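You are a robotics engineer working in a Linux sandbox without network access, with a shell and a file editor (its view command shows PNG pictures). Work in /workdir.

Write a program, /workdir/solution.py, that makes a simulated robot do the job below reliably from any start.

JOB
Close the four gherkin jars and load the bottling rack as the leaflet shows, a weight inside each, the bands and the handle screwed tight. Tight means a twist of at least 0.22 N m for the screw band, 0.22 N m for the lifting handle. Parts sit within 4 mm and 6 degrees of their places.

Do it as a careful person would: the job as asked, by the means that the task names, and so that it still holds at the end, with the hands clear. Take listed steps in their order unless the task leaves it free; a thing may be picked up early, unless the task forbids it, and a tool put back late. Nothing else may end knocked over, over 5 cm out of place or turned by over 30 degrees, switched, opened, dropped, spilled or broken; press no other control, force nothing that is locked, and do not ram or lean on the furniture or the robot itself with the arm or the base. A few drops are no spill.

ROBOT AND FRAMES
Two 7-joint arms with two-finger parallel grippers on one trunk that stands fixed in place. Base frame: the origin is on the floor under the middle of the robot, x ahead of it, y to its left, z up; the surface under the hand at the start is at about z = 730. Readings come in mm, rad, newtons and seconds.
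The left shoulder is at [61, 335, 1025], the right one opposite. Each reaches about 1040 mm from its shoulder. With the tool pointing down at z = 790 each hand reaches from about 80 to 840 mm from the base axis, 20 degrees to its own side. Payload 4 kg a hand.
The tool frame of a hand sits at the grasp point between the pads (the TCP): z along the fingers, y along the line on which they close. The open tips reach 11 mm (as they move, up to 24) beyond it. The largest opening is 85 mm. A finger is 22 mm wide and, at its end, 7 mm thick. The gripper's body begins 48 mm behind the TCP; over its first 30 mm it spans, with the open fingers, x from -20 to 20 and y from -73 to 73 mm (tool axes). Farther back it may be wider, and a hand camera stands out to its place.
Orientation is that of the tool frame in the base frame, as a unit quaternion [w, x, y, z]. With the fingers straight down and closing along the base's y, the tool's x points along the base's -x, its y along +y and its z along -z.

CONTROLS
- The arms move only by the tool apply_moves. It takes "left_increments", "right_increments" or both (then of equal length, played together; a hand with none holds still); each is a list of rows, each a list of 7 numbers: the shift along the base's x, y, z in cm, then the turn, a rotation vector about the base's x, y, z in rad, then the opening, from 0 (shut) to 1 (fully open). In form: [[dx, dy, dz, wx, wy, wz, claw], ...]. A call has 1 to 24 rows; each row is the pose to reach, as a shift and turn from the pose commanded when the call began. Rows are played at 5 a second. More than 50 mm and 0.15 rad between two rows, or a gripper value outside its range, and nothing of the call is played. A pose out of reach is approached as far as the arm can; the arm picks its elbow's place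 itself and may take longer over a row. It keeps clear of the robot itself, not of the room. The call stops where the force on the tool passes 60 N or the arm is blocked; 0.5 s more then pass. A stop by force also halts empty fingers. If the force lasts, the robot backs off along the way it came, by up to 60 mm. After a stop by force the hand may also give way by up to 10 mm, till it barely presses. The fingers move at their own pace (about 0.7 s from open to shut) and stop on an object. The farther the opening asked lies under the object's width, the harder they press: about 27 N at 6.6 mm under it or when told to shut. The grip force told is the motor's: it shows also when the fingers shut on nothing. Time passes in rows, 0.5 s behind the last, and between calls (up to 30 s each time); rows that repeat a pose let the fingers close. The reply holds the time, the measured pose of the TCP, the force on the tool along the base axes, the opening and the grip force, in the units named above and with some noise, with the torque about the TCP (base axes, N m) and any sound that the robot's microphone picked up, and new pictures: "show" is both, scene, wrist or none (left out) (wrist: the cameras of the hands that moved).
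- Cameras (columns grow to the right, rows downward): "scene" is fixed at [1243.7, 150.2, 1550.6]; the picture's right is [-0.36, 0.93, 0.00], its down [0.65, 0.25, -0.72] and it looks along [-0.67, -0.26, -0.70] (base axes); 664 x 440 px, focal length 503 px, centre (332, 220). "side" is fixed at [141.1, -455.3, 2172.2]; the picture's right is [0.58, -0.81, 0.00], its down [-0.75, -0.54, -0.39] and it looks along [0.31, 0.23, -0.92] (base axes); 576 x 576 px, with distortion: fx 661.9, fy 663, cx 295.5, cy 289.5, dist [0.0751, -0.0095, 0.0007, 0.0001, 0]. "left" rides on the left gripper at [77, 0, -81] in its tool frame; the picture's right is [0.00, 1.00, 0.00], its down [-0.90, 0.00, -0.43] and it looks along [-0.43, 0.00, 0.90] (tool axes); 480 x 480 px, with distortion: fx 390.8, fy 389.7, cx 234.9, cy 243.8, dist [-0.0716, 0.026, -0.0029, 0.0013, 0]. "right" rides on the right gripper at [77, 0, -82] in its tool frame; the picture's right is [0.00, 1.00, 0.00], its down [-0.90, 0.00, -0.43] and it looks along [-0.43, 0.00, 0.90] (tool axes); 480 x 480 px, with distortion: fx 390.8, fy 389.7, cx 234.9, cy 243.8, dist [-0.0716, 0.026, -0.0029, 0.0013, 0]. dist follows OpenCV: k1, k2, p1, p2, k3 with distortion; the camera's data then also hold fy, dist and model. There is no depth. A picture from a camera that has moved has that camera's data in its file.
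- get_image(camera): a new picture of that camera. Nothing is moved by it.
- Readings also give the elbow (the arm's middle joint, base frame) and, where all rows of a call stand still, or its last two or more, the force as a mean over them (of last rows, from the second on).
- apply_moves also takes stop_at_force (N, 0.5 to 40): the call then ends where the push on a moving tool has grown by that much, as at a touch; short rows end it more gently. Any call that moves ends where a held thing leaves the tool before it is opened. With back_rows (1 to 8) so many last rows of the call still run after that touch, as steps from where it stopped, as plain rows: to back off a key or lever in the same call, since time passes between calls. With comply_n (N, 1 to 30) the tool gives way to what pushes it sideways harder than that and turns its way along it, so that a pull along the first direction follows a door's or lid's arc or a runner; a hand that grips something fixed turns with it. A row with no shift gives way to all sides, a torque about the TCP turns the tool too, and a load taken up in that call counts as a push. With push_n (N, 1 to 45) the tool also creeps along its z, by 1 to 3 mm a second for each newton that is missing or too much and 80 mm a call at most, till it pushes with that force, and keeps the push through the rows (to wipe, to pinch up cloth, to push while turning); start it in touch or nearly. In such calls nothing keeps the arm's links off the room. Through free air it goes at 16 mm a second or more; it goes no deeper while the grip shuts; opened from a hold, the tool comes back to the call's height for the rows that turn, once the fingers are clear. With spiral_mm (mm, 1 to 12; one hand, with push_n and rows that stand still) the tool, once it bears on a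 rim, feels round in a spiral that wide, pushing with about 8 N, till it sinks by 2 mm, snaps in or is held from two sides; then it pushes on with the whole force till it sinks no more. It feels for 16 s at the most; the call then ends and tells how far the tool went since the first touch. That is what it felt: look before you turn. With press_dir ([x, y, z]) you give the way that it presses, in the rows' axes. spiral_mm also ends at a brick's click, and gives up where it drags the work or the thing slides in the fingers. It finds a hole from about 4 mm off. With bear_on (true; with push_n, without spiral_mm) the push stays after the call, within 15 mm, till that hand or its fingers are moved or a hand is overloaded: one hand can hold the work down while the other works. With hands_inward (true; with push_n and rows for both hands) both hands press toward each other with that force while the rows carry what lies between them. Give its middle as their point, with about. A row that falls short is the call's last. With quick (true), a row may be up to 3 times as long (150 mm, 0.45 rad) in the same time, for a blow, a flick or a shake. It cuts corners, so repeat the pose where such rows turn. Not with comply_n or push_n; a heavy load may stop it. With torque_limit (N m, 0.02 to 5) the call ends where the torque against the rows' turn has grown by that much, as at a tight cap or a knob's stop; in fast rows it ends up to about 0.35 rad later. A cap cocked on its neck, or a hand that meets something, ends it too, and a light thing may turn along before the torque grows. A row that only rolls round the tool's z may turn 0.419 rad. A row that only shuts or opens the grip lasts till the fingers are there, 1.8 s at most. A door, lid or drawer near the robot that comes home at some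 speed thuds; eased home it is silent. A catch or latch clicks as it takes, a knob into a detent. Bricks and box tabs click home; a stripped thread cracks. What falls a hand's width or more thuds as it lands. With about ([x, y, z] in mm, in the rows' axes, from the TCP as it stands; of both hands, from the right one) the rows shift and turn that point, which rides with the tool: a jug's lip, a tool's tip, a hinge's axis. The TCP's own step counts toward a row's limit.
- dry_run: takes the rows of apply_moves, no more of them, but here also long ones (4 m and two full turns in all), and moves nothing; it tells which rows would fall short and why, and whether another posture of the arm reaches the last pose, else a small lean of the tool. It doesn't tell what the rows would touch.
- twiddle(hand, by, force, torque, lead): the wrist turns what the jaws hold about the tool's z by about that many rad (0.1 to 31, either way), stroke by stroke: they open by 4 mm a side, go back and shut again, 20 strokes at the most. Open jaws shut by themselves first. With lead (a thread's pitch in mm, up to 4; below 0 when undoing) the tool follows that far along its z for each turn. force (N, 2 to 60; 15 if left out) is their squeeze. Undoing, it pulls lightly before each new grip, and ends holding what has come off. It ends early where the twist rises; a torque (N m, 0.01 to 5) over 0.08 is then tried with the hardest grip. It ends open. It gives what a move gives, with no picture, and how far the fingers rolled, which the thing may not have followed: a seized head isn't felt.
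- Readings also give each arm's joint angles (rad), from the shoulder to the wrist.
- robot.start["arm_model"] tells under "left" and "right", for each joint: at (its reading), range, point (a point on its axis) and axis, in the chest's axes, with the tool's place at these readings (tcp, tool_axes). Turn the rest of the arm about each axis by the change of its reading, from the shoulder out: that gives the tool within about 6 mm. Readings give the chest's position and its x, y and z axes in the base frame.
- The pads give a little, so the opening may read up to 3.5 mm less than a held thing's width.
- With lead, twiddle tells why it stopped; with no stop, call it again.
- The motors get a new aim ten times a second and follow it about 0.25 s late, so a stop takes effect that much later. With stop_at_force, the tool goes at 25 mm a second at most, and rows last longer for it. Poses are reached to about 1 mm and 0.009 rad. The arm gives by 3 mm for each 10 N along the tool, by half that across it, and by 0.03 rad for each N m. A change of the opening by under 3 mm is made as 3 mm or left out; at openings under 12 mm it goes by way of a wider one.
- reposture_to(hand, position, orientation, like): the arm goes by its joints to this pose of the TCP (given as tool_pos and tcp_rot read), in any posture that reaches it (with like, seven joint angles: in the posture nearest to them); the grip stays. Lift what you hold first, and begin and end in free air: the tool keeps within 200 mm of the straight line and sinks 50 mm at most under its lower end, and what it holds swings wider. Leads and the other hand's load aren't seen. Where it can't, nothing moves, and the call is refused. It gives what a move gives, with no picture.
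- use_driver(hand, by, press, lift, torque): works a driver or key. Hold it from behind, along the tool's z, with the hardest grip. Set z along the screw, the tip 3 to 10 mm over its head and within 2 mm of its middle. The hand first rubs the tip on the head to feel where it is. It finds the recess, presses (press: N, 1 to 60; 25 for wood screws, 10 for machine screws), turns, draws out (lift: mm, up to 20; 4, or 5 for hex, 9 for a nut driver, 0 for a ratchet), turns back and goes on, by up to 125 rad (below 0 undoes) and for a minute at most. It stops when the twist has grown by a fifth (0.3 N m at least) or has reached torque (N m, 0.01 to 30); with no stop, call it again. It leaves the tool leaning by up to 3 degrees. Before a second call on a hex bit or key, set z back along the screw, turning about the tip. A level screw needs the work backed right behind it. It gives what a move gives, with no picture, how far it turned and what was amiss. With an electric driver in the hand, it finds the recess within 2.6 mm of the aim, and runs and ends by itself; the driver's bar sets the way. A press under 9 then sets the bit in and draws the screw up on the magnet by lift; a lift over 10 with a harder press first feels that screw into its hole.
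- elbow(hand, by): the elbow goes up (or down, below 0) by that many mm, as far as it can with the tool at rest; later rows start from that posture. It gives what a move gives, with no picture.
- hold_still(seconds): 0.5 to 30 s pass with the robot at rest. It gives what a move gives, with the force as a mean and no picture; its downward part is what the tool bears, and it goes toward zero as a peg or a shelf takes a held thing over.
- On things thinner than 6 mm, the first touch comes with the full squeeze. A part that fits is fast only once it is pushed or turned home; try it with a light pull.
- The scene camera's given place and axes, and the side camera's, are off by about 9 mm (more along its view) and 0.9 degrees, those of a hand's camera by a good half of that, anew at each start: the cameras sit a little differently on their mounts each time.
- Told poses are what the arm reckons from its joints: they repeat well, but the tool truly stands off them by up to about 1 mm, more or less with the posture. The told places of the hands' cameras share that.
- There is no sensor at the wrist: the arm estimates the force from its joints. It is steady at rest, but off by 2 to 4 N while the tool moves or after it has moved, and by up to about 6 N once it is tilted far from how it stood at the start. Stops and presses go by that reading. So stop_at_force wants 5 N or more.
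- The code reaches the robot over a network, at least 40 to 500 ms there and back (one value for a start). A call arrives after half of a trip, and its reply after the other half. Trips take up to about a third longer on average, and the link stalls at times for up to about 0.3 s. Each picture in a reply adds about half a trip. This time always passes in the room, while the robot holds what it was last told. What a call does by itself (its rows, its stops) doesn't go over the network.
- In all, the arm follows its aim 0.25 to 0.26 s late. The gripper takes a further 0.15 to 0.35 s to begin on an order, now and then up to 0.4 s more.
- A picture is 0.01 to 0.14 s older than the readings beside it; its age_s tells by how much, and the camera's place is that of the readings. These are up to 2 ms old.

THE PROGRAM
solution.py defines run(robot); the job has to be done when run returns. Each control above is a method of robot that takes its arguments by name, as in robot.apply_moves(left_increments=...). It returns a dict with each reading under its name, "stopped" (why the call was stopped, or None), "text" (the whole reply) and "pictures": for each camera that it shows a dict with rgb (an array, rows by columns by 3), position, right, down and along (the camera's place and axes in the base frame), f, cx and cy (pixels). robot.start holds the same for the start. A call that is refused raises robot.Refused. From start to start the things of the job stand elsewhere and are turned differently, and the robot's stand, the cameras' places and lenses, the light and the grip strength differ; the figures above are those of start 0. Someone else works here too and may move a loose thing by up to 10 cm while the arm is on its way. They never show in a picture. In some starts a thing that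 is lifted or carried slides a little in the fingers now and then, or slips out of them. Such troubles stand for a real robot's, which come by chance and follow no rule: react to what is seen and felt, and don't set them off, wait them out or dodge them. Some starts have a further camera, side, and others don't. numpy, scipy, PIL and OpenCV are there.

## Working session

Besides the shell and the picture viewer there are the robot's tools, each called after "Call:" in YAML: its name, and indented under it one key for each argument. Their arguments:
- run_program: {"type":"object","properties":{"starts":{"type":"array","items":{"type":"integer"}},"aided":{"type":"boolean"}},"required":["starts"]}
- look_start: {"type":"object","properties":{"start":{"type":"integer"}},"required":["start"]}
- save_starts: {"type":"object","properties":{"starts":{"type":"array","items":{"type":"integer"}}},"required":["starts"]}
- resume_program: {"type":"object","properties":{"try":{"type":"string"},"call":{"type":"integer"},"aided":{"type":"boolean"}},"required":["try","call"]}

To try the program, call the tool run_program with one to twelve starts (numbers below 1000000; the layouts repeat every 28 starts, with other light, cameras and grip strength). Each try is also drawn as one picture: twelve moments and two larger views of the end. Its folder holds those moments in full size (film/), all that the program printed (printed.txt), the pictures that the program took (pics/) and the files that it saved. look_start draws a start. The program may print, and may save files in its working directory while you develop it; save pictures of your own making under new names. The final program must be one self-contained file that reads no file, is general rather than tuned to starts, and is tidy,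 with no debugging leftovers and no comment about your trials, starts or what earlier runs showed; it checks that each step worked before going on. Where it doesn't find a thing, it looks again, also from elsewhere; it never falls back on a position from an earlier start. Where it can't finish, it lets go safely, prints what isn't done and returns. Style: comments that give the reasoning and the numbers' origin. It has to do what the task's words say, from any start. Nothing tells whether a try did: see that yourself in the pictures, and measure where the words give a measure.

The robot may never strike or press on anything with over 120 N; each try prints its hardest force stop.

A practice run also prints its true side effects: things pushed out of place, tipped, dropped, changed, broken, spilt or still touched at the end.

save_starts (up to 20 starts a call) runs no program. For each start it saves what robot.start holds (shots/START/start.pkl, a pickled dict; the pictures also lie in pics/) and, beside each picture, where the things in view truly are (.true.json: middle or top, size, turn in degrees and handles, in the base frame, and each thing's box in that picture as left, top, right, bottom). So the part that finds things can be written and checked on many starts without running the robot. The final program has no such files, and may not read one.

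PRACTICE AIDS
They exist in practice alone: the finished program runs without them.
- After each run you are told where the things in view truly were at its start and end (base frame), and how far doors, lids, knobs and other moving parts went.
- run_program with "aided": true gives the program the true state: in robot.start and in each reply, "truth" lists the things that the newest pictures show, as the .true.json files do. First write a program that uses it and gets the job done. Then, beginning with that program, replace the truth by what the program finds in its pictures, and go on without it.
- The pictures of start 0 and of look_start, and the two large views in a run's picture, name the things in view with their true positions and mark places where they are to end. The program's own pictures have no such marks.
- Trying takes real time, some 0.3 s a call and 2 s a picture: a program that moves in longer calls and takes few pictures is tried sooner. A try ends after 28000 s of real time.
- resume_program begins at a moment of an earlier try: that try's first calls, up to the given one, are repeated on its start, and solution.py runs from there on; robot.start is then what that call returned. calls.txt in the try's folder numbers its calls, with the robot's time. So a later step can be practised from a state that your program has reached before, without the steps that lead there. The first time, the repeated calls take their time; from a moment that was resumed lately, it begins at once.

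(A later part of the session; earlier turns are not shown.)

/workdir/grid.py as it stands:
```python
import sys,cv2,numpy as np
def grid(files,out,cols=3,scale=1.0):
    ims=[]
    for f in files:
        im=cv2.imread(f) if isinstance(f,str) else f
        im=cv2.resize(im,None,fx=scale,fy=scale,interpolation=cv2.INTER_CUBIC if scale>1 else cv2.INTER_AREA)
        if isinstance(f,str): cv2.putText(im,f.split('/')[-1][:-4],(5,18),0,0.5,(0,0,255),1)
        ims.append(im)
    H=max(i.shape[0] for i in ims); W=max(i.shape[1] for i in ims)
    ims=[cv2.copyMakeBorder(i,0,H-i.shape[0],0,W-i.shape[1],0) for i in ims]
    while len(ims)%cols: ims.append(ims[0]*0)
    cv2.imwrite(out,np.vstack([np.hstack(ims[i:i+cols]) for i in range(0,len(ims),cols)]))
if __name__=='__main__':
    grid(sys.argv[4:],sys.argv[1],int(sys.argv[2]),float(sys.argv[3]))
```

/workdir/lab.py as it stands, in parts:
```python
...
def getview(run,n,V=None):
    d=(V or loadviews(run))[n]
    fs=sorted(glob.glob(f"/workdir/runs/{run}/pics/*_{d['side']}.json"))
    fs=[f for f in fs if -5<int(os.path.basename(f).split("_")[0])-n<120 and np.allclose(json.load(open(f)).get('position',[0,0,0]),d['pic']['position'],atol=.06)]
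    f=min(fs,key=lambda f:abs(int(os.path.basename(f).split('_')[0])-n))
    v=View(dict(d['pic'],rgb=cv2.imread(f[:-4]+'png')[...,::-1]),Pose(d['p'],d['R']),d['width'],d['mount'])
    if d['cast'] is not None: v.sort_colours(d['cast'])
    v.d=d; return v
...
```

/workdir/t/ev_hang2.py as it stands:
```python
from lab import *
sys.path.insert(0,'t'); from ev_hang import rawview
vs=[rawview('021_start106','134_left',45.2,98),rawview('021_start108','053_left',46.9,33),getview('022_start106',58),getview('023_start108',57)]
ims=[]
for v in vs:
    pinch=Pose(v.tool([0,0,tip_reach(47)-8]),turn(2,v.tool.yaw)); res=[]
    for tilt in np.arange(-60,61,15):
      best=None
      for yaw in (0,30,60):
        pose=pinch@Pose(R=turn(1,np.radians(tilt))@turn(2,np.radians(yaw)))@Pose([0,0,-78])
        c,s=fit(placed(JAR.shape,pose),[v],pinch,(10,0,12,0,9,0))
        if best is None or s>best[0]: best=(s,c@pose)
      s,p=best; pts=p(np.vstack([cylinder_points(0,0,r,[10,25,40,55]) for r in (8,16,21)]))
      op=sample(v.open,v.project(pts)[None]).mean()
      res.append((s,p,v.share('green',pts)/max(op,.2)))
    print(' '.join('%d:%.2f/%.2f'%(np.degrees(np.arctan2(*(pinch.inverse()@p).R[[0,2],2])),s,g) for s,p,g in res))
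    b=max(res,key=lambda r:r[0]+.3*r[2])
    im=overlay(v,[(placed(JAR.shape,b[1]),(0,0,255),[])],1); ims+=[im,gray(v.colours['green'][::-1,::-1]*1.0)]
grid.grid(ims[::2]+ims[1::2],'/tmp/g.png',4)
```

```bash
cd /workdir && cat src/a_head.py src/b_sparts.py src/c_view.py src/d_fit.py
```

```text
import itertools
from dataclasses import dataclass

import cv2
import numpy as np
from scipy import ndimage, optimize, sparse
from scipy.sparse.csgraph import dijkstra
from scipy.spatial.transform import Rotation

TABLE = 730.0


# ---------------------------------------------------------------- the parts
# Sizes are in mm, measured in close pictures; heights count from a part's own foot.
# A shape follows the outline that a camera sees, which lies a little inside rounded edges.

@dataclass(frozen=True)
class Grip:
    height: float           # of the line that is pinched
    depth: float            # how far the fingers reach below that line
    hold: float             # how far the part can slide before they lose that face
    width: float
    opening: float          # on the way in and out
    flats: tuple = None     # the turns at which the fingers meet flats; None if round
    ahead: float = 0.0      # of the part's origin, along its x

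    @property
    def tips(self):
        return self.height - self.depth


@dataclass(eq=False)
class Kind:
    name: str
    shape: list
    bulk: list              # upright cylinders that hold it: x, y, radius, top
    period: float           # the turn after which it looks the same; 0 if round
    colour: str
    patch: tuple            # a ring of that colour: inner and outer radius, height
    radius: float           # beyond this the table shows
    grip: Grip
    other_grip: Grip = None     # for fetching it, where the first doesn't get at it
    standing: "Kind" = None     # for a part on its side: the same part upright,
    on_side: Pose = None        # and that one's pose in this one's frame

    @property
    def grips(self):
        return [grip for grip in (self.grip, self.other_grip) if grip]

    @property
    def height(self):
        return max(top for _, _, _, top in self.bulk)

    @property
    def lift(self):
        """It is carried this high: should it slip out, it falls little, yet the fingers don't drag it along."""
        return max(self.height - self.grip.tips + 4, 15)


def lying(kind, middle, rest, bulk, patch, radius, *grips):
    """A part on its side, its foot toward x and its axis `rest` over the table, `middle` up from the foot."""
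    pose = Pose([middle, 0, rest], turn(1, -QUARTER))
    return Kind(kind.name, placed(kind.shape, pose), bulk, 2 * np.pi, kind.colour, patch, radius, *grips,
                standing=kind, on_side=pose)


QUARTER = np.pi / 2
POCKETS = [(47, 47), (47, -47), (-47, -47), (-47, 47)]
RACK = Kind(
    "rack",
    block(90, 90, 0, 0, 6.5) + disc(8, 6.5, 106) + disc(4, 106, 138)
    + [part for at in POCKETS
       for part in block(29.75, 29.75, 0, 6.5, 28.5, at) + block(27.5, 27.5, 0, 28.5, 28.5, at)],
    [(0, 0, 8, 138)] + [(*at, 42, 28.5) for at in POCKETS] + [(x, y, 42, 7) for x in (-60, 0, 60) for y in (-60, 0, 60)],
    QUARTER, "any", (0, 86, 15), 127, Grip(92, 13, 27, 16, 50))
# The fingers' links would meet the jar's rim if the tips reached lower than 36 mm.
JAR = Kind(
    "jar", block(26, 26, 14.5, 3, 59) + disc(23.5, 62, 89.5) + disc(20.6, 89.5, 89.5), [(0, 0, 31, 62), (0, 0, 24, 90)],
    QUARTER, "green", (0, 22, 50), 31, Grip(50, 10, 19, 52, 70, tuple(np.arange(4) * QUARTER)), Grip(78, 14, 25, 47, 68))
WEIGHT = Kind(
    "weight", disc(19, 2.5, 6.5) + disc(6.3, 6.5, 20), [(0, 0, 19, 6.5), (0, 0, 7, 20)],
    0, "pale", (0, 17, 6.5), 19, Grip(15, 7, 12, 14, 32))
LID = Kind(
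    "lid", disc(23.3, 6.5, 12), [(0, 0, 23.5, 12)],
    0, "pale", (19, 23, 12), 23.5, Grip(9, 7, 10, 47, 62))
BAND = Kind(
    "band", disc(27, 0.5, 22) + disc(17.7, 22, 22), [(0, 0, 27.5, 22)],
    0, "gold", (19, 26.5, 22), 27.5, Grip(14, 10, 18, 55, 70))
# The ring's hub has eight flats, which lie between the spokes.
RING = Kind(
    "ring",
    disc(70.5, 3, 3) + disc(60.8, 3, 3) + block(60, 3.8, 0, 3, 3) + block(3.8, 60, 0, 3, 3)
    + disc(12, 3, 18) + disc(4.5, 18, 18),
    [(0, 0, 71, 3), (0, 0, 12, 18)],
    QUARTER, "grey", (62, 70, 3), 71, Grip(12, 7, 13, 22, 44, tuple((np.arange(8) + 0.5) * QUARTER / 2)))
# The handle's bar runs along y, and the fingers take it by the ends.
HANDLE = Kind(
    "handle", disc(10.5, 1, 19) + block(7.3, 29, 3, 19, 35), [(0, y, 12, 36) for y in (-20, 0, 20)],
    np.pi, "dark", (0, 9, 36), 31, Grip(27, 15, 23, 60, 74, (0, np.pi)))
LYING_HANDLE = lying(
    HANDLE, 27, 10.5, [(0, y, 12, 19) for y in (-20, 0, 20)] + [(17, 0, 13, 21)], (0, 12, 14), 31,
    Grip(10.5, 7.5, 15, 60, 74, (0, np.pi)), Grip(10.5, 7.5, 15, 36, 52, (QUARTER, -QUARTER), 9))
# A jar lies only after a fall. It is taken near its shoulder, where the palm stays clear of its rim.
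LYING_JAR = lying(
    JAR, 36, 26, [(-32, 0, 30, 50), (-8, 0, 30, 52), (16, 0, 33, 52)], (0, 20, 30), 58,
    Grip(28, 12, 20, 52, 70, (0, np.pi), -10))
# Where a part may stand or lie, the likelier comes first.
POSTURES = {"jar": [JAR, LYING_JAR], "handle": [LYING_HANDLE, HANDLE]}


@dataclass(eq=False)
class Thing:
    kind: Kind
    pose: Pose

    @property
    def shape(self):
        return placed(self.kind.shape, self.pose)

    @property
    def top(self):
        return self.bulk[:, 3].max()

    @property
    def bulk(self):
        """Its cylinders in the base frame."""
        own = np.array(self.kind.bulk, float)
        tops = self.pose(own[:, [0, 1, 3]])
        return np.c_[tops[:, :2], own[:, 2], tops[:, 2]]


def shape_of(things):
    return [part for thing in things for part in thing.shape]


@dataclass(frozen=True)
class Seat:
    """Where a kind goes in the rack. The heights are those of its foot over the table."""
    kind: Kind
    places: list
    entry: float            # here it would land on a rim if it were off centre
    lowest: float           # this far it is lowered
    final: float            # here it ends, after falling or being screwed down
    release: float          # the opening that frees it without touching anything else
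    press: float = 4        # it is sent this much farther, so as to touch down for sure
    lead: float = 0         # its thread's pitch


# The leaflet's order. The neck stops the fingers, so a weight and a lid slide the last bit down it alone.
SEATS = [Seat(JAR, POCKETS, 28.5, 7, 7, 60),
         Seat(WEIGHT, POCKETS, 97, 83.5, 69, 20, press=0),
         Seat(LID, POCKETS, 97, 93.5, 91, 56, press=0),
         Seat(BAND, POCKETS, 103, 88, 83, 63, lead=3.5),
         Seat(RING, [(0, 0)], 138, 106, 106, 40),
         Seat(HANDLE, [(0, 0)], 138, 130, 124, 76, lead=1.5)]


# ---------------------------------------------------------------- pictures

def tip_reach(opening):
    """How far the fingertips stand beyond the grasp point: they swing on links 57.5 mm long."""
    return np.sqrt(57.5 ** 2 - (opening / 2 - 5.5) ** 2) - 33


def finger_boxes(opening):
    """One finger as boxes in the tool's frame (tip, pad, knuckle, links), each as its x, y and z spans."""
    face, tip = opening / 2, tip_reach(opening)
    return [((-11, 11), (face, face + 7), (tip - 6, tip)),
            ((-11, 11), (face, face + 13), (tip - 38, tip - 6)),
            ((-14, 14), (face + 4, face + 24), (tip - 45, tip - 28)),
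            ((-19, 19), (face + 4, face + 33), (-46, tip - 40))]


def sample(image, pixels):
    """The image's values at a 2-d array of pixels; zero outside it."""
    return cv2.remap(np.asarray(image, np.float32), np.asarray(pixels, np.float32), None, cv2.INTER_LINEAR)


class View:
    """A hand camera's picture with its geometry.

    `mount` corrects the camera's told pose: a shift along its axes in mm, then a
    rotation vector in 1/200 rad (about a mm at the working distance).
    """

    def __init__(self, picture, tool, opening, mount):
        self.rgb = np.asarray(picture["rgb"], np.uint8)
        self.tool, self.opening = tool, opening
        axes = np.array([picture["right"], picture["down"], picture["along"]], float).T
        self.told = Pose(picture["position"], Rotation.from_matrix(axes).as_matrix())
        self.focal = np.array([picture["f"], picture.get("fy", picture["f"])], float)
        self.centre = np.array([picture["cx"], picture["cy"]], float)
        self.distortion = np.array(picture.get("dist", [0] * 5), float)
        rgb = self.rgb.astype(np.float32)
        logs = np.log(cv2.GaussianBlur(rgb, (0, 0), 1.5) + 4)
        red, green, blue = logs.transpose(2, 0, 1)
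        self.tone = np.dstack([blue - red, green - (red + blue) / 2, logs.mean(2)])
        # Products of the slopes of log colour give an edge's strength across any direction.
        logs = np.log(cv2.GaussianBlur(rgb, (0, 0), 0.9) + 0.6 * np.median(rgb) + 1)
        across, down = cv2.Sobel(logs, -1, 1, 0) / 8, cv2.Sobel(logs, -1, 0, 1) / 8
        self.slopes = np.dstack([(across * across).sum(2), 2 * (across * down).sum(2), (down * down).sum(2)])
        self.remount(mount)
        self.mask_fingers()
        self.colours = {}

    def mask_fingers(self):
        """Marks as open the pixels that the hand's own fingers don't cover."""
        self.open = np.pad(np.ones(np.subtract(self.rgb.shape[:2], 6), np.float32), 3)
        for side, box in itertools.product((-1, 1), finger_boxes(self.opening)):
            self.cover(self.tool(np.array(list(itertools.product(*box))) * (1, side, 1)))

    def cover(self, points):
        """Leaves out the pixels in and just around the outline of these points."""
        outline = cv2.convexHull(self.project(points).round().astype(np.int32))
        cv2.fillConvexPoly(self.open, outline, 0)
        cv2.polylines(self.open, [outline], True, 0, 7)

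    def sort_colours(self, cast):
        """Sorts the pixels by how they differ from the table, whose blueness and greenness are `cast`.

        The table is a greyish blue: plain grey is about 0.25 less blue, in log colour.
        """
        blueness, greenness = (self.tone[..., :2] - cast).transpose(2, 0, 1)
        table = (blueness > -0.11) & (np.abs(greenness) < 0.035) & (self.open > 0)
        light = self.tone[..., 2] - np.median(self.tone[..., 2][table] if table.any() else self.tone[..., 2])
        table &= np.abs(light - 0.05) < 0.65
        table = cv2.medianBlur(table.astype(np.uint8), 5) > 0
        gold = blueness < -0.52
        other = ~table & ~gold
        glare = self.rgb.min(2) > 215
        masks = {"table": table, "any": ~table, "gold": gold | glare, "pale": other & (light > 0.3),
                 "green": other & (greenness > 0.05) & (light < 0.45),
                 "grey": other & (greenness < 0.065), "dark": other & (greenness < 0.065) & (light < 0.1)}
        self.colours = {name: mask & (self.open > 0) for name, mask in masks.items()}

    def remount(self, mount):
        self.pose = self.told @ Pose(mount[:3], Rotation.from_rotvec(mount[3:] / 200).as_matrix())
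        self.eye = self.pose.p

    def project(self, points):
        local = (np.asarray(points, float) - self.eye) @ self.pose.R
        # The clip keeps points far outside the picture from folding back into it.
        flat = np.clip(local[..., :2] / np.maximum(local[..., 2:], 1e-3), -1.3, 1.3)
        x, y = flat[..., 0], flat[..., 1]
        k1, k2, p1, p2, k3 = self.distortion
        r = x * x + y * y
        gain = 1 + r * (k1 + r * (k2 + r * k3))
        bent = np.stack([x * gain + 2 * p1 * x * y + p2 * (r + 2 * x * x),
                         y * gain + p1 * (r + 2 * y * y) + 2 * p2 * x * y], -1)
        return bent * self.focal + self.centre

    def project_map(self, cells, z):
        """The pixels of a level grid. Only every fourth cell is projected, to save time and memory."""
        coarse = cv2.resize(cells, None, fx=0.25, fy=0.25, interpolation=cv2.INTER_AREA)
        pixels = self.project(np.dstack([coarse, np.full(coarse.shape[:2], z)]))
        return cv2.resize(pixels.astype(np.float32), cells.shape[1::-1])

    def hit(self, pixels, z):
        """Where the rays through the pixels meet the level plane at z."""
        flat = (np.asarray(pixels, float).reshape(-1, 1, 2) - self.centre) / self.focal
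        flat = cv2.undistortPoints(flat, np.eye(3), self.distortion).reshape(-1, 2)
        rays = np.c_[flat, np.ones(len(flat))] @ self.pose.R.T
        return self.eye + rays * (z - self.eye[2]) / rays[:, 2:]

    def share(self, colour, points):
        return sample(self.colours[colour], self.project(points)[None]).mean()

    def lightness(self, points):
        """By how much three quarters of the points are lighter than the picture's median, in log colour."""
        return np.percentile(sample(self.tone, self.project(points)[None])[0, :, 2], 25) - np.median(self.tone[..., 2])

    def edge_strength(self, pixels, normals):
        """From 0 to 1, for rows of pixels and each row's direction; a slope of 6 % a pixel counts half."""
        weights = np.c_[normals[:, 0] ** 2, normals[:, 0] * normals[:, 1], normals[:, 1] ** 2]
        slope = np.sqrt(np.maximum((sample(self.slopes, pixels) * weights[:, None]).sum(2), 0))
        return slope / (slope + 0.06)


def table_cast(views):
    """The table's blueness and greenness in this camera: it fills most of the area in front of the robot."""
    grid = np.dstack([*np.mgrid[450:750:8, -500:500:8], np.full((38, 125), TABLE)])
    tones = [sample(view.tone, view.project(grid))[sample(view.open, view.project(grid)) == 1] for view in views]
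    return np.median(np.vstack(tones), 0)[:2]


# ---------------------------------------------------------------- fitting shapes to pictures

def visible_edges(shape, view, blockers):
    """The shape's edge points that the picture shows, and the directions across the edges there."""
    points, ways = [], []
    for prism, pose in shape:
        own_points, own_ways = prism.edges(pose.inverse()(view.eye))
        points.append(pose(own_points))
        ways.append(own_ways @ pose.R.T)
    points, ways = np.vstack(points), np.vstack(ways)
    shown = sample(view.open, view.project(points)[None])[0] == 1
    shown[shown] = ~hidden(points[shown], view.eye, [*shape, *blockers])
    points, ways = points[shown], ways[shown]
    along = view.project(points + ways) - view.project(points)
    return points, along[:, ::-1] * (1, -1) / (np.linalg.norm(along, axis=1, keepdims=True) + 1e-9)


def motion(frame, change):
    """A shift along the frame's axes (mm) with a turn about them (degrees)."""
    return frame @ Pose(change[:3], Rotation.from_rotvec(np.radians(change[3:])).as_matrix()) @ frame.inverse()


def best_change(shape, views, frame, trials, blockers, grain):
    """The one of the trial motions that brings most of the shape's edges onto edges in the pictures.

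    Each edge point gets a profile of edge strength across it, in steps of half a
    pixel; a small motion only shifts the point along its profile. The profiles are
    widened to the trials' spacing, `grain`. Also returns the mean edge strength.
    """
    totals, count = np.zeros(len(trials)), 0
    for view in views:
        points, across = visible_edges(shape, view, blockers)
        if len(points) == 0:
            continue
        pixels = view.project(points)
        rates = np.stack([((view.project(motion(frame, way)(points)) - pixels) * across).sum(1)
                          for way in np.eye(6)])
        shifts = np.rint(np.float32(2 * trials) @ np.float32(rates)).astype(np.int16)
        span = int(np.abs(shifts).max()) + 1
        profiles = view.edge_strength(pixels[:, None] + across[:, None] * np.arange(-span, span + 1)[:, None] / 2, across)
        profiles = ndimage.maximum_filter1d(profiles, 1 + 2 * int(np.abs(grain @ np.abs(rates)).mean() / 2))
        middles = np.arange(len(points)) * profiles.shape[1] + span
        totals += np.concatenate([profiles.take(middles + part).sum(1) for part in np.array_split(shifts, 16)])
        count += len(points)
    # A few edge points alone prove nothing, so the mean is taken over 20 at least.
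    return trials[np.argmax(totals)], totals.max() / max(count, 20)


def fit(shape, views, frame, reach, blockers=()):
    """The motion that lays the shape on the pictures' edges, and how well it then fits (0 to 1).

    `reach` limits the search: three shifts and three turns in the frame's axes.
    """
    reach, total = np.array(reach, float), Pose()
    side = {1: 21, 2: 21, 3: 13}.get(np.count_nonzero(reach), 7)
    while True:
        trials = np.array(list(itertools.product(*(np.linspace(-r, r, side) if r else [0] for r in reach))))
        grain = reach * 2 / (side - 1)
        change, strength = best_change(placed(shape, total), views, total @ frame, trials, blockers, grain)
        total = motion(total @ frame, change) @ total
        if grain.max() < 0.2:
            return total, strength
        reach = np.minimum(1.5 * grain, reach / 2)


def settle(thing, views, shift, swing, blockers=()):
    """Fits a thing that stands level, within that many mm and degrees. Returns how well it fits."""
    change, strength = fit(thing.shape, views, Pose(thing.pose.p),
                           (shift, shift, 0, 0, 0, swing if thing.kind.period else 0), blockers)
    thing.pose = change @ thing.pose
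    return strength


def search(kind, foot, views, shift, blockers):
    """The best fitting thing of that kind near the foot, however it is turned, and how well it fits."""
    # A fit can turn the outermost edge by about 14 mm, so the trials begin twice that far apart.
    swing = 14 / kind.radius
    trials = [Thing(kind, Pose(foot, turn(2, yaw))) for yaw in np.arange(0, kind.period + 1e-6, 2 * swing)]
    strengths = [settle(thing, views, shift, np.degrees(swing), blockers) for thing in trials]
    return trials[np.argmax(strengths)], max(strengths)
```

```bash
cd /workdir && cat src/e_arm.py src/g_scene.py; ls runs/022_start106/pics | head -20; ls runs/023_start108/pics | head
```

```text
# ---------------------------------------------------------------- arms

DOWN = np.diag([-1.0, 1.0, -1.0])
UPPER_ARM, FOREARM, WRIST = 421.0, 314.0, 309.5     # from arm_model; WRIST ends at the grasp point
STRETCH = 720.0     # shoulder to wrist, a little short of the straight arm
STEEP = 1.3         # the upper arm's slope; near upright, the shoulder's joints spin against each other
BEND = 1.85         # of the wrist, which has 2.04 rad
ROLL = 2.1          # used to either side of the middle; the joint has 3.05 rad


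class Hitch(Exception):
    """A step didn't go as planned. It can be tried again after a new look at the table."""


def tool_pose(aim):
    """The pose of an aim: x, y, z, the turn about the vertical, and the fingers' lean toward the camera."""
    (sin_turn, sin_lean), (cos_turn, cos_lean) = np.sin(aim[3:]), np.cos(aim[3:])
    return Pose(aim[:3], np.array([[cos_turn * cos_lean, -sin_turn, cos_turn * sin_lean],
                                   [sin_turn * cos_lean, cos_turn, sin_turn * sin_lean],
                                   [-sin_lean, 0, cos_lean]]) @ DOWN)


def turn_between(start, end):
    return Rotation.from_matrix(end.R @ start.R.T).as_rotvec()


def raised(aim, by):
    return aim + np.array([0, 0, by, 0, 0])


def line(start, end, step=45.0, swing=0.14):
    """Aims from start (left out) to end, within the limits of a row."""
    change = np.subtract(end, start)
    count = max(np.linalg.norm(change[:3]) / step, np.linalg.norm(change[3:]) / swing, 1)
    return np.linspace(start, end, int(np.ceil(count - 1e-6)) + 1)[1:]


def through(corners):
    """Aims from the first corner (left out) through all the others."""
    return np.vstack([line(a, b) for a, b in zip(corners, corners[1:])])


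class Arm:
    def __init__(self, robot, side):
        self.robot, self.side = robot, side
        self.sign = 1 if side == "left" else -1
        self.shoulder = np.array([61.0, 335.0 * self.sign, 1025.0])
        self.mount, self.cast = np.zeros(6), None
        self.load = self.grip = self.held = None    # the thing in the fingers, and its pose in the tool's frame
        self.read(robot.start)
        self.claw = min(self.width, 85.0)
        # The last joint tells on which side of its range the tool's turn lies.
        self.aim = np.zeros(5)
        self.aim[3] = self.mid_roll(self.tool.p) - self.sign * self.joints[6]
        self.adopt_reading()

    def read(self, reply):
        w, x, y, z = reply[self.side + "_tcp_rot"]
        self.tool = Pose(reply[self.side + "_tool_pos"], Rotation.from_quat([x, y, z, w]).as_matrix())
        self.width = float(reply[self.side + "_grip_width"])
        self.twist = float(reply[self.side + "_torque"][2])
        self.joints = reply[self.side + "_joint angles"]
        self.picture = reply.get("pictures", {}).get(self.side)

    def adopt_reading(self):
        """Takes the measured pose as the commanded one, so that later rows count from where the tool is."""
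        yaw = self.aim[3] + wrap(self.tool.yaw - self.aim[3])
        fingers = self.tool.R[:, 2]
        self.aim = np.r_[self.tool.p, yaw, np.arctan2(-fingers[:2] @ unit(yaw), -fingers[2])]
        self.command = self.tool

    def mid_roll(self, xy):
        """The turn at which the wrist is in the middle of its range: the camera on the far side."""
        return bearing(np.subtract(xy[:2], self.shoulder[:2])) + self.sign * np.pi

    def nearest_roll(self, xy, yaw, period=2 * np.pi):
        """Of the turns that equal yaw up to the period, the one nearest to the middle of the range."""
        return self.mid_roll(xy) + wrap(yaw - self.mid_roll(xy), period)

    def slopes(self, wrist):
        """Of upper arm and forearm with the elbow up, by the law of cosines; the wrist counts from the shoulder."""
        span = np.linalg.norm(wrist)
        return [np.arcsin(wrist[2] / span) + sign * np.arccos((own ** 2 + span ** 2 - other ** 2) / (2 * own * span))
                for sign, own, other in ((1, UPPER_ARM, FOREARM), (-1, FOREARM, UPPER_ARM))]

    def reaches(self, aim, slack=0.0, overbend=True):
        """With `overbend`, the wrist may go through its straight position."""
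        tool = tool_pose(aim)
        wrist, fingers = tool([0, 0, -WRIST]) - self.shoulder, tool.R[:, 2]
        if (not 320 - 3 * slack < np.linalg.norm(wrist) < STRETCH + slack
                or abs(aim[3] - self.mid_roll(aim)) > ROLL + slack / 20):
            return False
        upper, fore = self.slopes(wrist)
        along, under = (np.r_[np.cos(slope) * unit(bearing(wrist)), np.sin(slope)] for slope in (fore, fore - QUARTER))
        return upper < STEEP + slack / 200 and fingers @ along > np.cos(BEND) and (overbend or fingers @ under > 0.1)

    @property
    def flipped(self):
        """Whether the wrist has wound itself over, which moves the tool's range of turn by half a turn."""
        return abs(self.joints[4]) > 1.8 or self.joints[5] < -0.7

    def unflip(self, aim):
        """Goes to an aim in front of the shoulder in the plain posture: elbow up, and no twist in the arm."""
        x, y, z, w = Rotation.from_matrix(tool_pose(aim).R).as_quat().tolist()
        self.read(self.robot.reposture_to(hand=self.side, position=aim[:3].tolist(), orientation=[w, x, y, z],
                                          like=[0, 0.35, 0, 1.5, 0, 1.3, 0]))
        self.aim = aim
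        self.adopt_reading()

    def raise_elbow(self):
        """The elbow drifts sideways over many moves; left so, it would run the shoulder into its stop."""
        if abs(self.joints[2]) > 0.5:
            self.read(self.robot.elbow(hand=self.side, by=200))
            note("elbow", self.side, self.joints[2], (self.tool.p - self.aim[:3]).round(1))

    def send(self, poses, **options):
        rows = [[*((pose.p - self.command.p) / 10).tolist(), *turn_between(self.command, pose).tolist(),
                 float(self.claw / 85)] for pose in poses]
        reply = self.robot.apply_moves(**{self.side + "_increments": rows}, **options)
        self.read(reply)
        self.command = poses[-1]
        return reply

    def play(self, path, rest=0, show=False, **limits):
        """Goes through the aims and rests some rows at the last. Returns whether it was stopped."""
        # After a move that fell short, the tool may lean sideways, which no aim describes.
        askew = turn_between(self.command, tool_pose(self.aim))
        if np.linalg.norm(askew) > 0.04:
            self.send([Pose(self.command.p, Rotation.from_rotvec(part).as_matrix() @ self.command.R)
                       for part in np.linspace(0 * askew, askew, 12)])
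        path = list(path) + [path[-1]] * rest
        while path:
            aims, path = path[:24], path[24:]
            reply = self.send([tool_pose(aim) for aim in aims], **limits, show="wrist" if show and not path else "none")
            trace(self, reply, aims, limits)
            if reply["stopped"]:
                self.resume(reply, aims)
                return True
            self.aim = np.array(aims[-1], float)
            if "out of reach" in reply["text"]:
                self.adopt_reading()
        return False

    def resume(self, reply, path):
        """After a stop, the command lies on the path as far along as the tool got, or is the measured pose."""
        dense = np.vstack([np.linspace(a, b, 30) for a, b in zip([self.aim] + path, path)])
        off = np.linalg.norm(dense[:, :3] - self.tool.p, axis=1) + 30 * np.abs(wrap(dense[:, 3] - self.tool.yaw))
        self.aim = dense[np.argmin(off)]
        self.command = tool_pose(self.aim)
        if "row's line" not in reply["text"]:
            self.adopt_reading()

    def go(self, aim, step=45.0, swing=0.14, **options):
        return self.play(line(self.aim, aim, step, swing), **options)

    def set_claw(self, opening):
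        self.claw = opening
        self.play([self.aim], rest=1)

    def view(self):
        """The picture that came with the last reply, or else a new one."""
        picture = self.picture or self.robot.get_image(camera=self.side)["pictures"][self.side]
        view = View(picture, self.tool, self.width, self.mount)
        keep(self, picture)
        return view


# ---------------------------------------------------------------- what is known of the table

# Where the left camera looks from (the right one mirrors it): x, y, z, roll and lean. The high
# pictures cover the table; the low ones, rolled against each other, pin the camera's mount down.
HIGH_VIEWS = [(530, 300, 1050, 0.0, 0.0), (470, 110, 1060, -1.6, 0.3), (730, 110, 1070, 0.3, 0.6),
              (720, 400, 1070, 0.3, 0.6), (610, 430, 1090, 1.3, 0.6), (480, 400, 1070, 1.7, 0.445)]
LOW_VIEWS = [(510, 310, 905, 1.5, 0.0), (520, 290, 905, 0.0, 0.2), (520, 260, 905, -1.5, 0.2)]
PARKED = (510, 450, 970, 0.0, 0.0)
CLEAR = (500, 280, 1030, 0.0, 0.0)      # with the 200 mm of free air around it that a change of posture needs
LEANS = np.radians([0, 12, 24, 35, 45, 53, 60, 66])


def mirrored(arm, x, y, z, roll, lean):
    return np.array([x, arm.sign * y, z, arm.mid_roll((x, arm.sign * y)) + arm.sign * roll, lean])


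class Scene:
    """The rack, the things in it and the loose things, and what the arms can do among them."""

    def __init__(self, arms):
        self.arms = arms
        self.rack, self.loose = None, []
        self.loaded = {}            # by kind and place in the rack
        self.doubted = None         # the seat and place that a part is bound for, until it is seen there
        self.turned = 0.0           # how far that part has been screwed on
        self.room = self.walls = None
        self.dice, self.setbacks = np.random.default_rng(0), 0

    @property
    def assembly(self):
        return [self.rack, *self.loaded.values()]

    def move_assembly(self, change):
        for thing in self.assembly:
            thing.pose = change @ thing.pose

    def count_in(self, thing, place):
        self.loaded[thing.kind, place], self.doubted, self.turned = thing, None, 0.0

    def open_places(self, seat):
        return [place for place in seat.places if (seat.kind, place) not in self.loaded]

    def open_seats(self):
        return [seat for seat in SEATS if self.open_places(seat)]

    def take_stock(self, views):
        """Finds the rack and the loose things anew. Returns whether none is missing, and no jar seems to lie."""
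        survey = Survey(views)
        racks = survey.find([RACK], 1, [])
        if not racks:
            raise Hitch("the rack isn't seen")
        self.rack = self.rack or racks[0]
        # The rack looks the same after a quarter turn; its load goes with the least turn.
        yaw = self.rack.pose.yaw + wrap(racks[0].pose.yaw - self.rack.pose.yaw, QUARTER)
        self.move_assembly(Pose.level(racks[0].pose.p, yaw) @ self.rack.pose.inverse())
        self.loose, complete = [], True
        # Plain colours come first: the holes of bands and the shadows of jars are as dark as the handle.
        for seat in sorted(SEATS, key=lambda seat: [BAND, LID, WEIGHT, JAR, RING, HANDLE].index(seat.kind)):
            count = len(self.open_places(seat))
            found = survey.find(POSTURES.get(seat.kind.name, [seat.kind]), count, [self.rack, *self.loose])
            self.loose += found
            if self.doubted and self.doubted[0] is seat:
                count -= 1
                if len(found) > count:
                    self.doubted, self.turned = None, 0.0
            complete &= sum(thing.kind is not LYING_JAR for thing in found) >= count
        self.room, self.walls = survey.ground([self.rack, *self.loose])
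        return complete

    def others(self, thing):
        return [other for other in self.assembly + self.loose if other is not thing]

    def obstacles(self, arm, without=None):
        """All that the arm has to keep off, with the other hand at its parking place."""
        parked = [PARKED[0], -arm.sign * PARKED[1], 105, np.inf]
        return np.vstack([self.walls, parked, *(thing.bulk for thing in self.others(without))])

    def route(self, arm, start, end, points, load, floor):
        """Aims that lead up, across and down to the end; None if there is no way.

        What slips out close over the open table comes to no harm. So a load goes round
        things rather than over them, and keeps away from the table's edge.
        """
        obstacles = self.obstacles(arm, load)
        cells, room = CELLS[::8, ::8], self.room[::8, ::8]
        rise, level = np.zeros(room.shape), TABLE + 15 if load else floor
        for x, y, radius, top in obstacles[obstacles[:, 2] > 0]:
            gap, over = np.hypot(cells[..., 0] - x, cells[..., 1] - y) - radius, min(top, TABLE + 600) + 18 - level
            # The fingers' links spread 65 mm to each side, 35 mm over the tips.
            rise = np.max([rise, over * (gap < (load.kind.radius if load else 0) + 30), (over - 35) * (gap < 95)], 0)
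        span = np.linalg.norm(cells - arm.shoulder[:2], axis=2)
        strain = np.maximum(span - 660, 0) + np.maximum(360 - span, 0)
        costs = 1 + (rise / 30) ** 2 + (strain / 20) ** 2 + (np.maximum(90 + rise / 2 - room, 0) / 20) ** 2
        # Close to a wall or at full stretch, the hand may have to turn early, late or on a detour into the open.
        middle = (start[:2] + end[:2]) / 2
        detour = middle + 120 * unit(bearing((520, 200 * arm.sign) - middle))
        tracks = cheapest_track(cells, costs, start, end), [start[:2], end[:2]], [start[:2], detour, end[:2]]
        shares = (0, 1), (0, 0.4), (0.6, 1), (0.4, 0.6)
        for track, leaning, turning in itertools.product(tracks, shares[:3 if abs(end[4] - start[4]) > 0.1 else 1], shares):
            path = lay_path(arm, start, end, course(start, end, np.array(track), turning, leaning), points, obstacles, floor)
            if path is not None:
                return path
        return None

    def grasps(self, thing, grip, lean, turns=None, instead_of=None):
        """The ways in which either hand can take the thing at this lean without touching another."""
        points = hand_points(grip.opening, grip.width)
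        for arm in self.arms:
            obstacles = around(thing.pose.p, self.obstacles(arm, instead_of or thing))
            for turn_by in turns or grip.flats or np.radians(np.arange(0, 360, 12)):
                grasp = Grasp(arm, thing, grip, arm.nearest_roll(thing.pose.p, thing.pose.yaw + turn_by), lean)
                if not (arm.reaches(grasp.aim) and arm.reaches(grasp.look)):
                    continue
                room = clearance(grasp.aim, points, obstacles)
                if room > 4:
                    # Room counts most, then little turning and a short way. After a setback
                    # chance has a say too, so that the same try isn't simply made again.
                    grasp.merit = (room - 2 * abs(grasp.yaw - arm.mid_roll(thing.pose.p))
                                   - apart(thing.pose.p, arm.shoulder) / 100 + self.dice.uniform(0, 3 * self.setbacks))
                    yield grasp

    def can_take(self, moved, thing, arms=None):
        """Whether one of the arms could take the thing from straight above if it stood like `moved`."""
        return any(grasp.arm in (arms or self.arms) for grasp in self.grasps(moved, moved.kind.grip, 0, instead_of=thing))

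    def places_for(self, arm, seat):
        """The seat's open places over which this hand can stand upright, a finger's length above the rim."""
        points = {place: self.rack.pose([*place, seat.entry + 60]) for place in self.open_places(seat)}
        return [place for place, point in points.items() if arm.reaches(np.r_[point, arm.mid_roll(point), 0])]

    def loading_grasps(self, things, seat):
        """The grasps from straight above by a hand that also reaches an open place."""
        return [grasp for thing in things for grasp in self.grasps(thing, thing.kind.grip, 0)
                if self.places_for(grasp.arm, seat)]

    def free_spot(self, arm, start, thing, kind, held, opening, accept):
        """The aim that sets a held thing down close by, with room around it, where `accept` agrees."""
        cells, room = CELLS[::10, ::10].reshape(-1, 2), self.room[::10, ::10].ravel() + 5
        obstacles = self.obstacles(arm, thing)
        for x, y, radius, _ in obstacles[np.isfinite(obstacles[:, 3])]:
            room = np.minimum(room, np.hypot(cells[:, 0] - x, cells[:, 1] - y) - radius)
        room = room - kind.radius
        cost = np.linalg.norm(cells - start[:2], axis=1) + 8 * np.maximum(45 - room, 0)
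        span = np.min([np.linalg.norm(cells - each.shoulder[:2], axis=1) for each in self.arms], 0)
        usable = np.flatnonzero((room > 20) & (span < 670))
        hand = hand_points(opening)
        for cell in cells[usable[np.argsort(cost[usable])]]:
            for turn_by in sorted(np.radians(np.arange(-180, 180, 30)), key=abs):
                aim = aim_to_hold(held, np.r_[cell, TABLE], arm.nearest_roll(cell, start[3] + turn_by))
                if (arm.reaches(aim, slack=-10) and clearance(aim, hand, obstacles) > 10
                        and accept(Thing(kind, tool_pose(aim) @ held))
                        and self.route(arm, start, raised(aim, 15), np.vstack([hand, load_points(kind, held)]),
                                       thing, TABLE + kind.lift) is not None):
                    return aim
        return None

    def plan_shift(self, things, accept):
        """A grasp on one of the things, leaning no more than need be, and the aim that sets it down."""
        for lean in LEANS:
            grasps = []
            for thing in things:
                grasps += [grasp for grip in thing.kind.grips for grasp in self.grasps(thing, grip, lean)]
            for grasp in sorted(grasps, key=lambda grasp: -grasp.merit)[:2]:
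                thing = grasp.thing
                aim = self.free_spot(grasp.arm, grasp.aim, thing, thing.kind, grasp.held, grasp.grip.opening,
                                     lambda moved: accept(moved, thing))
                if aim is not None:
                    return grasp, aim
        return None

    def in_lane(self, thing, goal, margin):
        """Whether the thing is within the margin of the ground that the rack sweeps on its way to the goal."""
        corners = self.rack.pose([[x, y, 0] for x in (-90, 90) for y in (-90, 90)])[:, :2]
        lane = cv2.convexHull(np.vstack([corners, corners + goal - self.rack.pose.p[:2]]).astype(np.float32))
        return -cv2.pointPolygonTest(lane, tuple(map(float, thing.pose.p[:2])), True) < thing.kind.radius + margin

    def span_to(self, xy):
        return max(apart(xy, arm.shoulder) for arm in self.arms)

    def place_for_rack(self):
        """A place where both hands can work on it from above, with the fewest things in the way."""
        half = 90 * np.abs(unit(self.rack.pose.yaw)).sum()
        cells = CELLS[::5, ::5][self.room[::5, ::5] > half + 12]
        cells = [cell for cell in cells if self.span_to(cell) < 612] or sorted(cells, key=self.span_to)[:1]
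        return min(cells, key=lambda cell: apart(cell, self.rack.pose.p)
                   + 120 * sum(self.in_lane(thing, cell, 12) for thing in self.loose))
148_left.json
148_left.png
149_left.json
149_left.png
150_left.json
150_left.png
151_left.json
151_left.png
152_left.json
152_left.png
153_left.json
153_left.png
154_left.json
154_left.png
156_left.json
156_left.png
157_left.json
157_left.png
159_right.json
159_right.png
070_left.json
070_left.png
072_left.json
072_left.png
073_left.json
073_left.png
075_left.json
075_left.png
076_left.json
076_left.png
```

```bash
cd /workdir && sed -i 's/-n<120 and/-n<400 and/' lab.py && PYTHONPATH=$PYTHONPATH:/workdir python3 t/ev_hang2.py; grep -n hang runs/022_start106/notes.txt runs/023_start108/notes.txt
```

```text
-49:0.57/0.81 -38:0.63/0.74 -38:0.64/0.74 -26:0.53/0.61 3:0.47/0.40 6:0.46/0.37 19:0.42/0.32 56:0.35/0.21 69:0.39/0.17
-53:0.55/0.85 -41:0.63/0.77 -37:0.63/0.74 -24:0.57/0.67 2:0.49/0.39 9:0.48/0.45 18:0.44/0.36 49:0.39/0.25 56:0.40/0.17
-53:0.38/0.92 -40:0.42/0.92 -31:0.44/0.93 -25:0.43/0.94 0:0.52/0.85 3:0.40/0.85 18:0.29/0.67 36:0.25/0.51 62:0.23/0.40
-53:0.45/0.85 -33:0.50/0.89 -35:0.52/0.90 -24:0.51/0.87 2:0.48/0.88 3:0.46/0.88 23:0.31/0.71 51:0.34/0.34 55:0.26/0.56
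runs/022_start106/notes.txt:30:58 507 hang 0.53 0 [-0.7  0.   7.6]
runs/023_start108/notes.txt:30:57 322 hang 0.52 35 [-7.4  0.   8.7]
```

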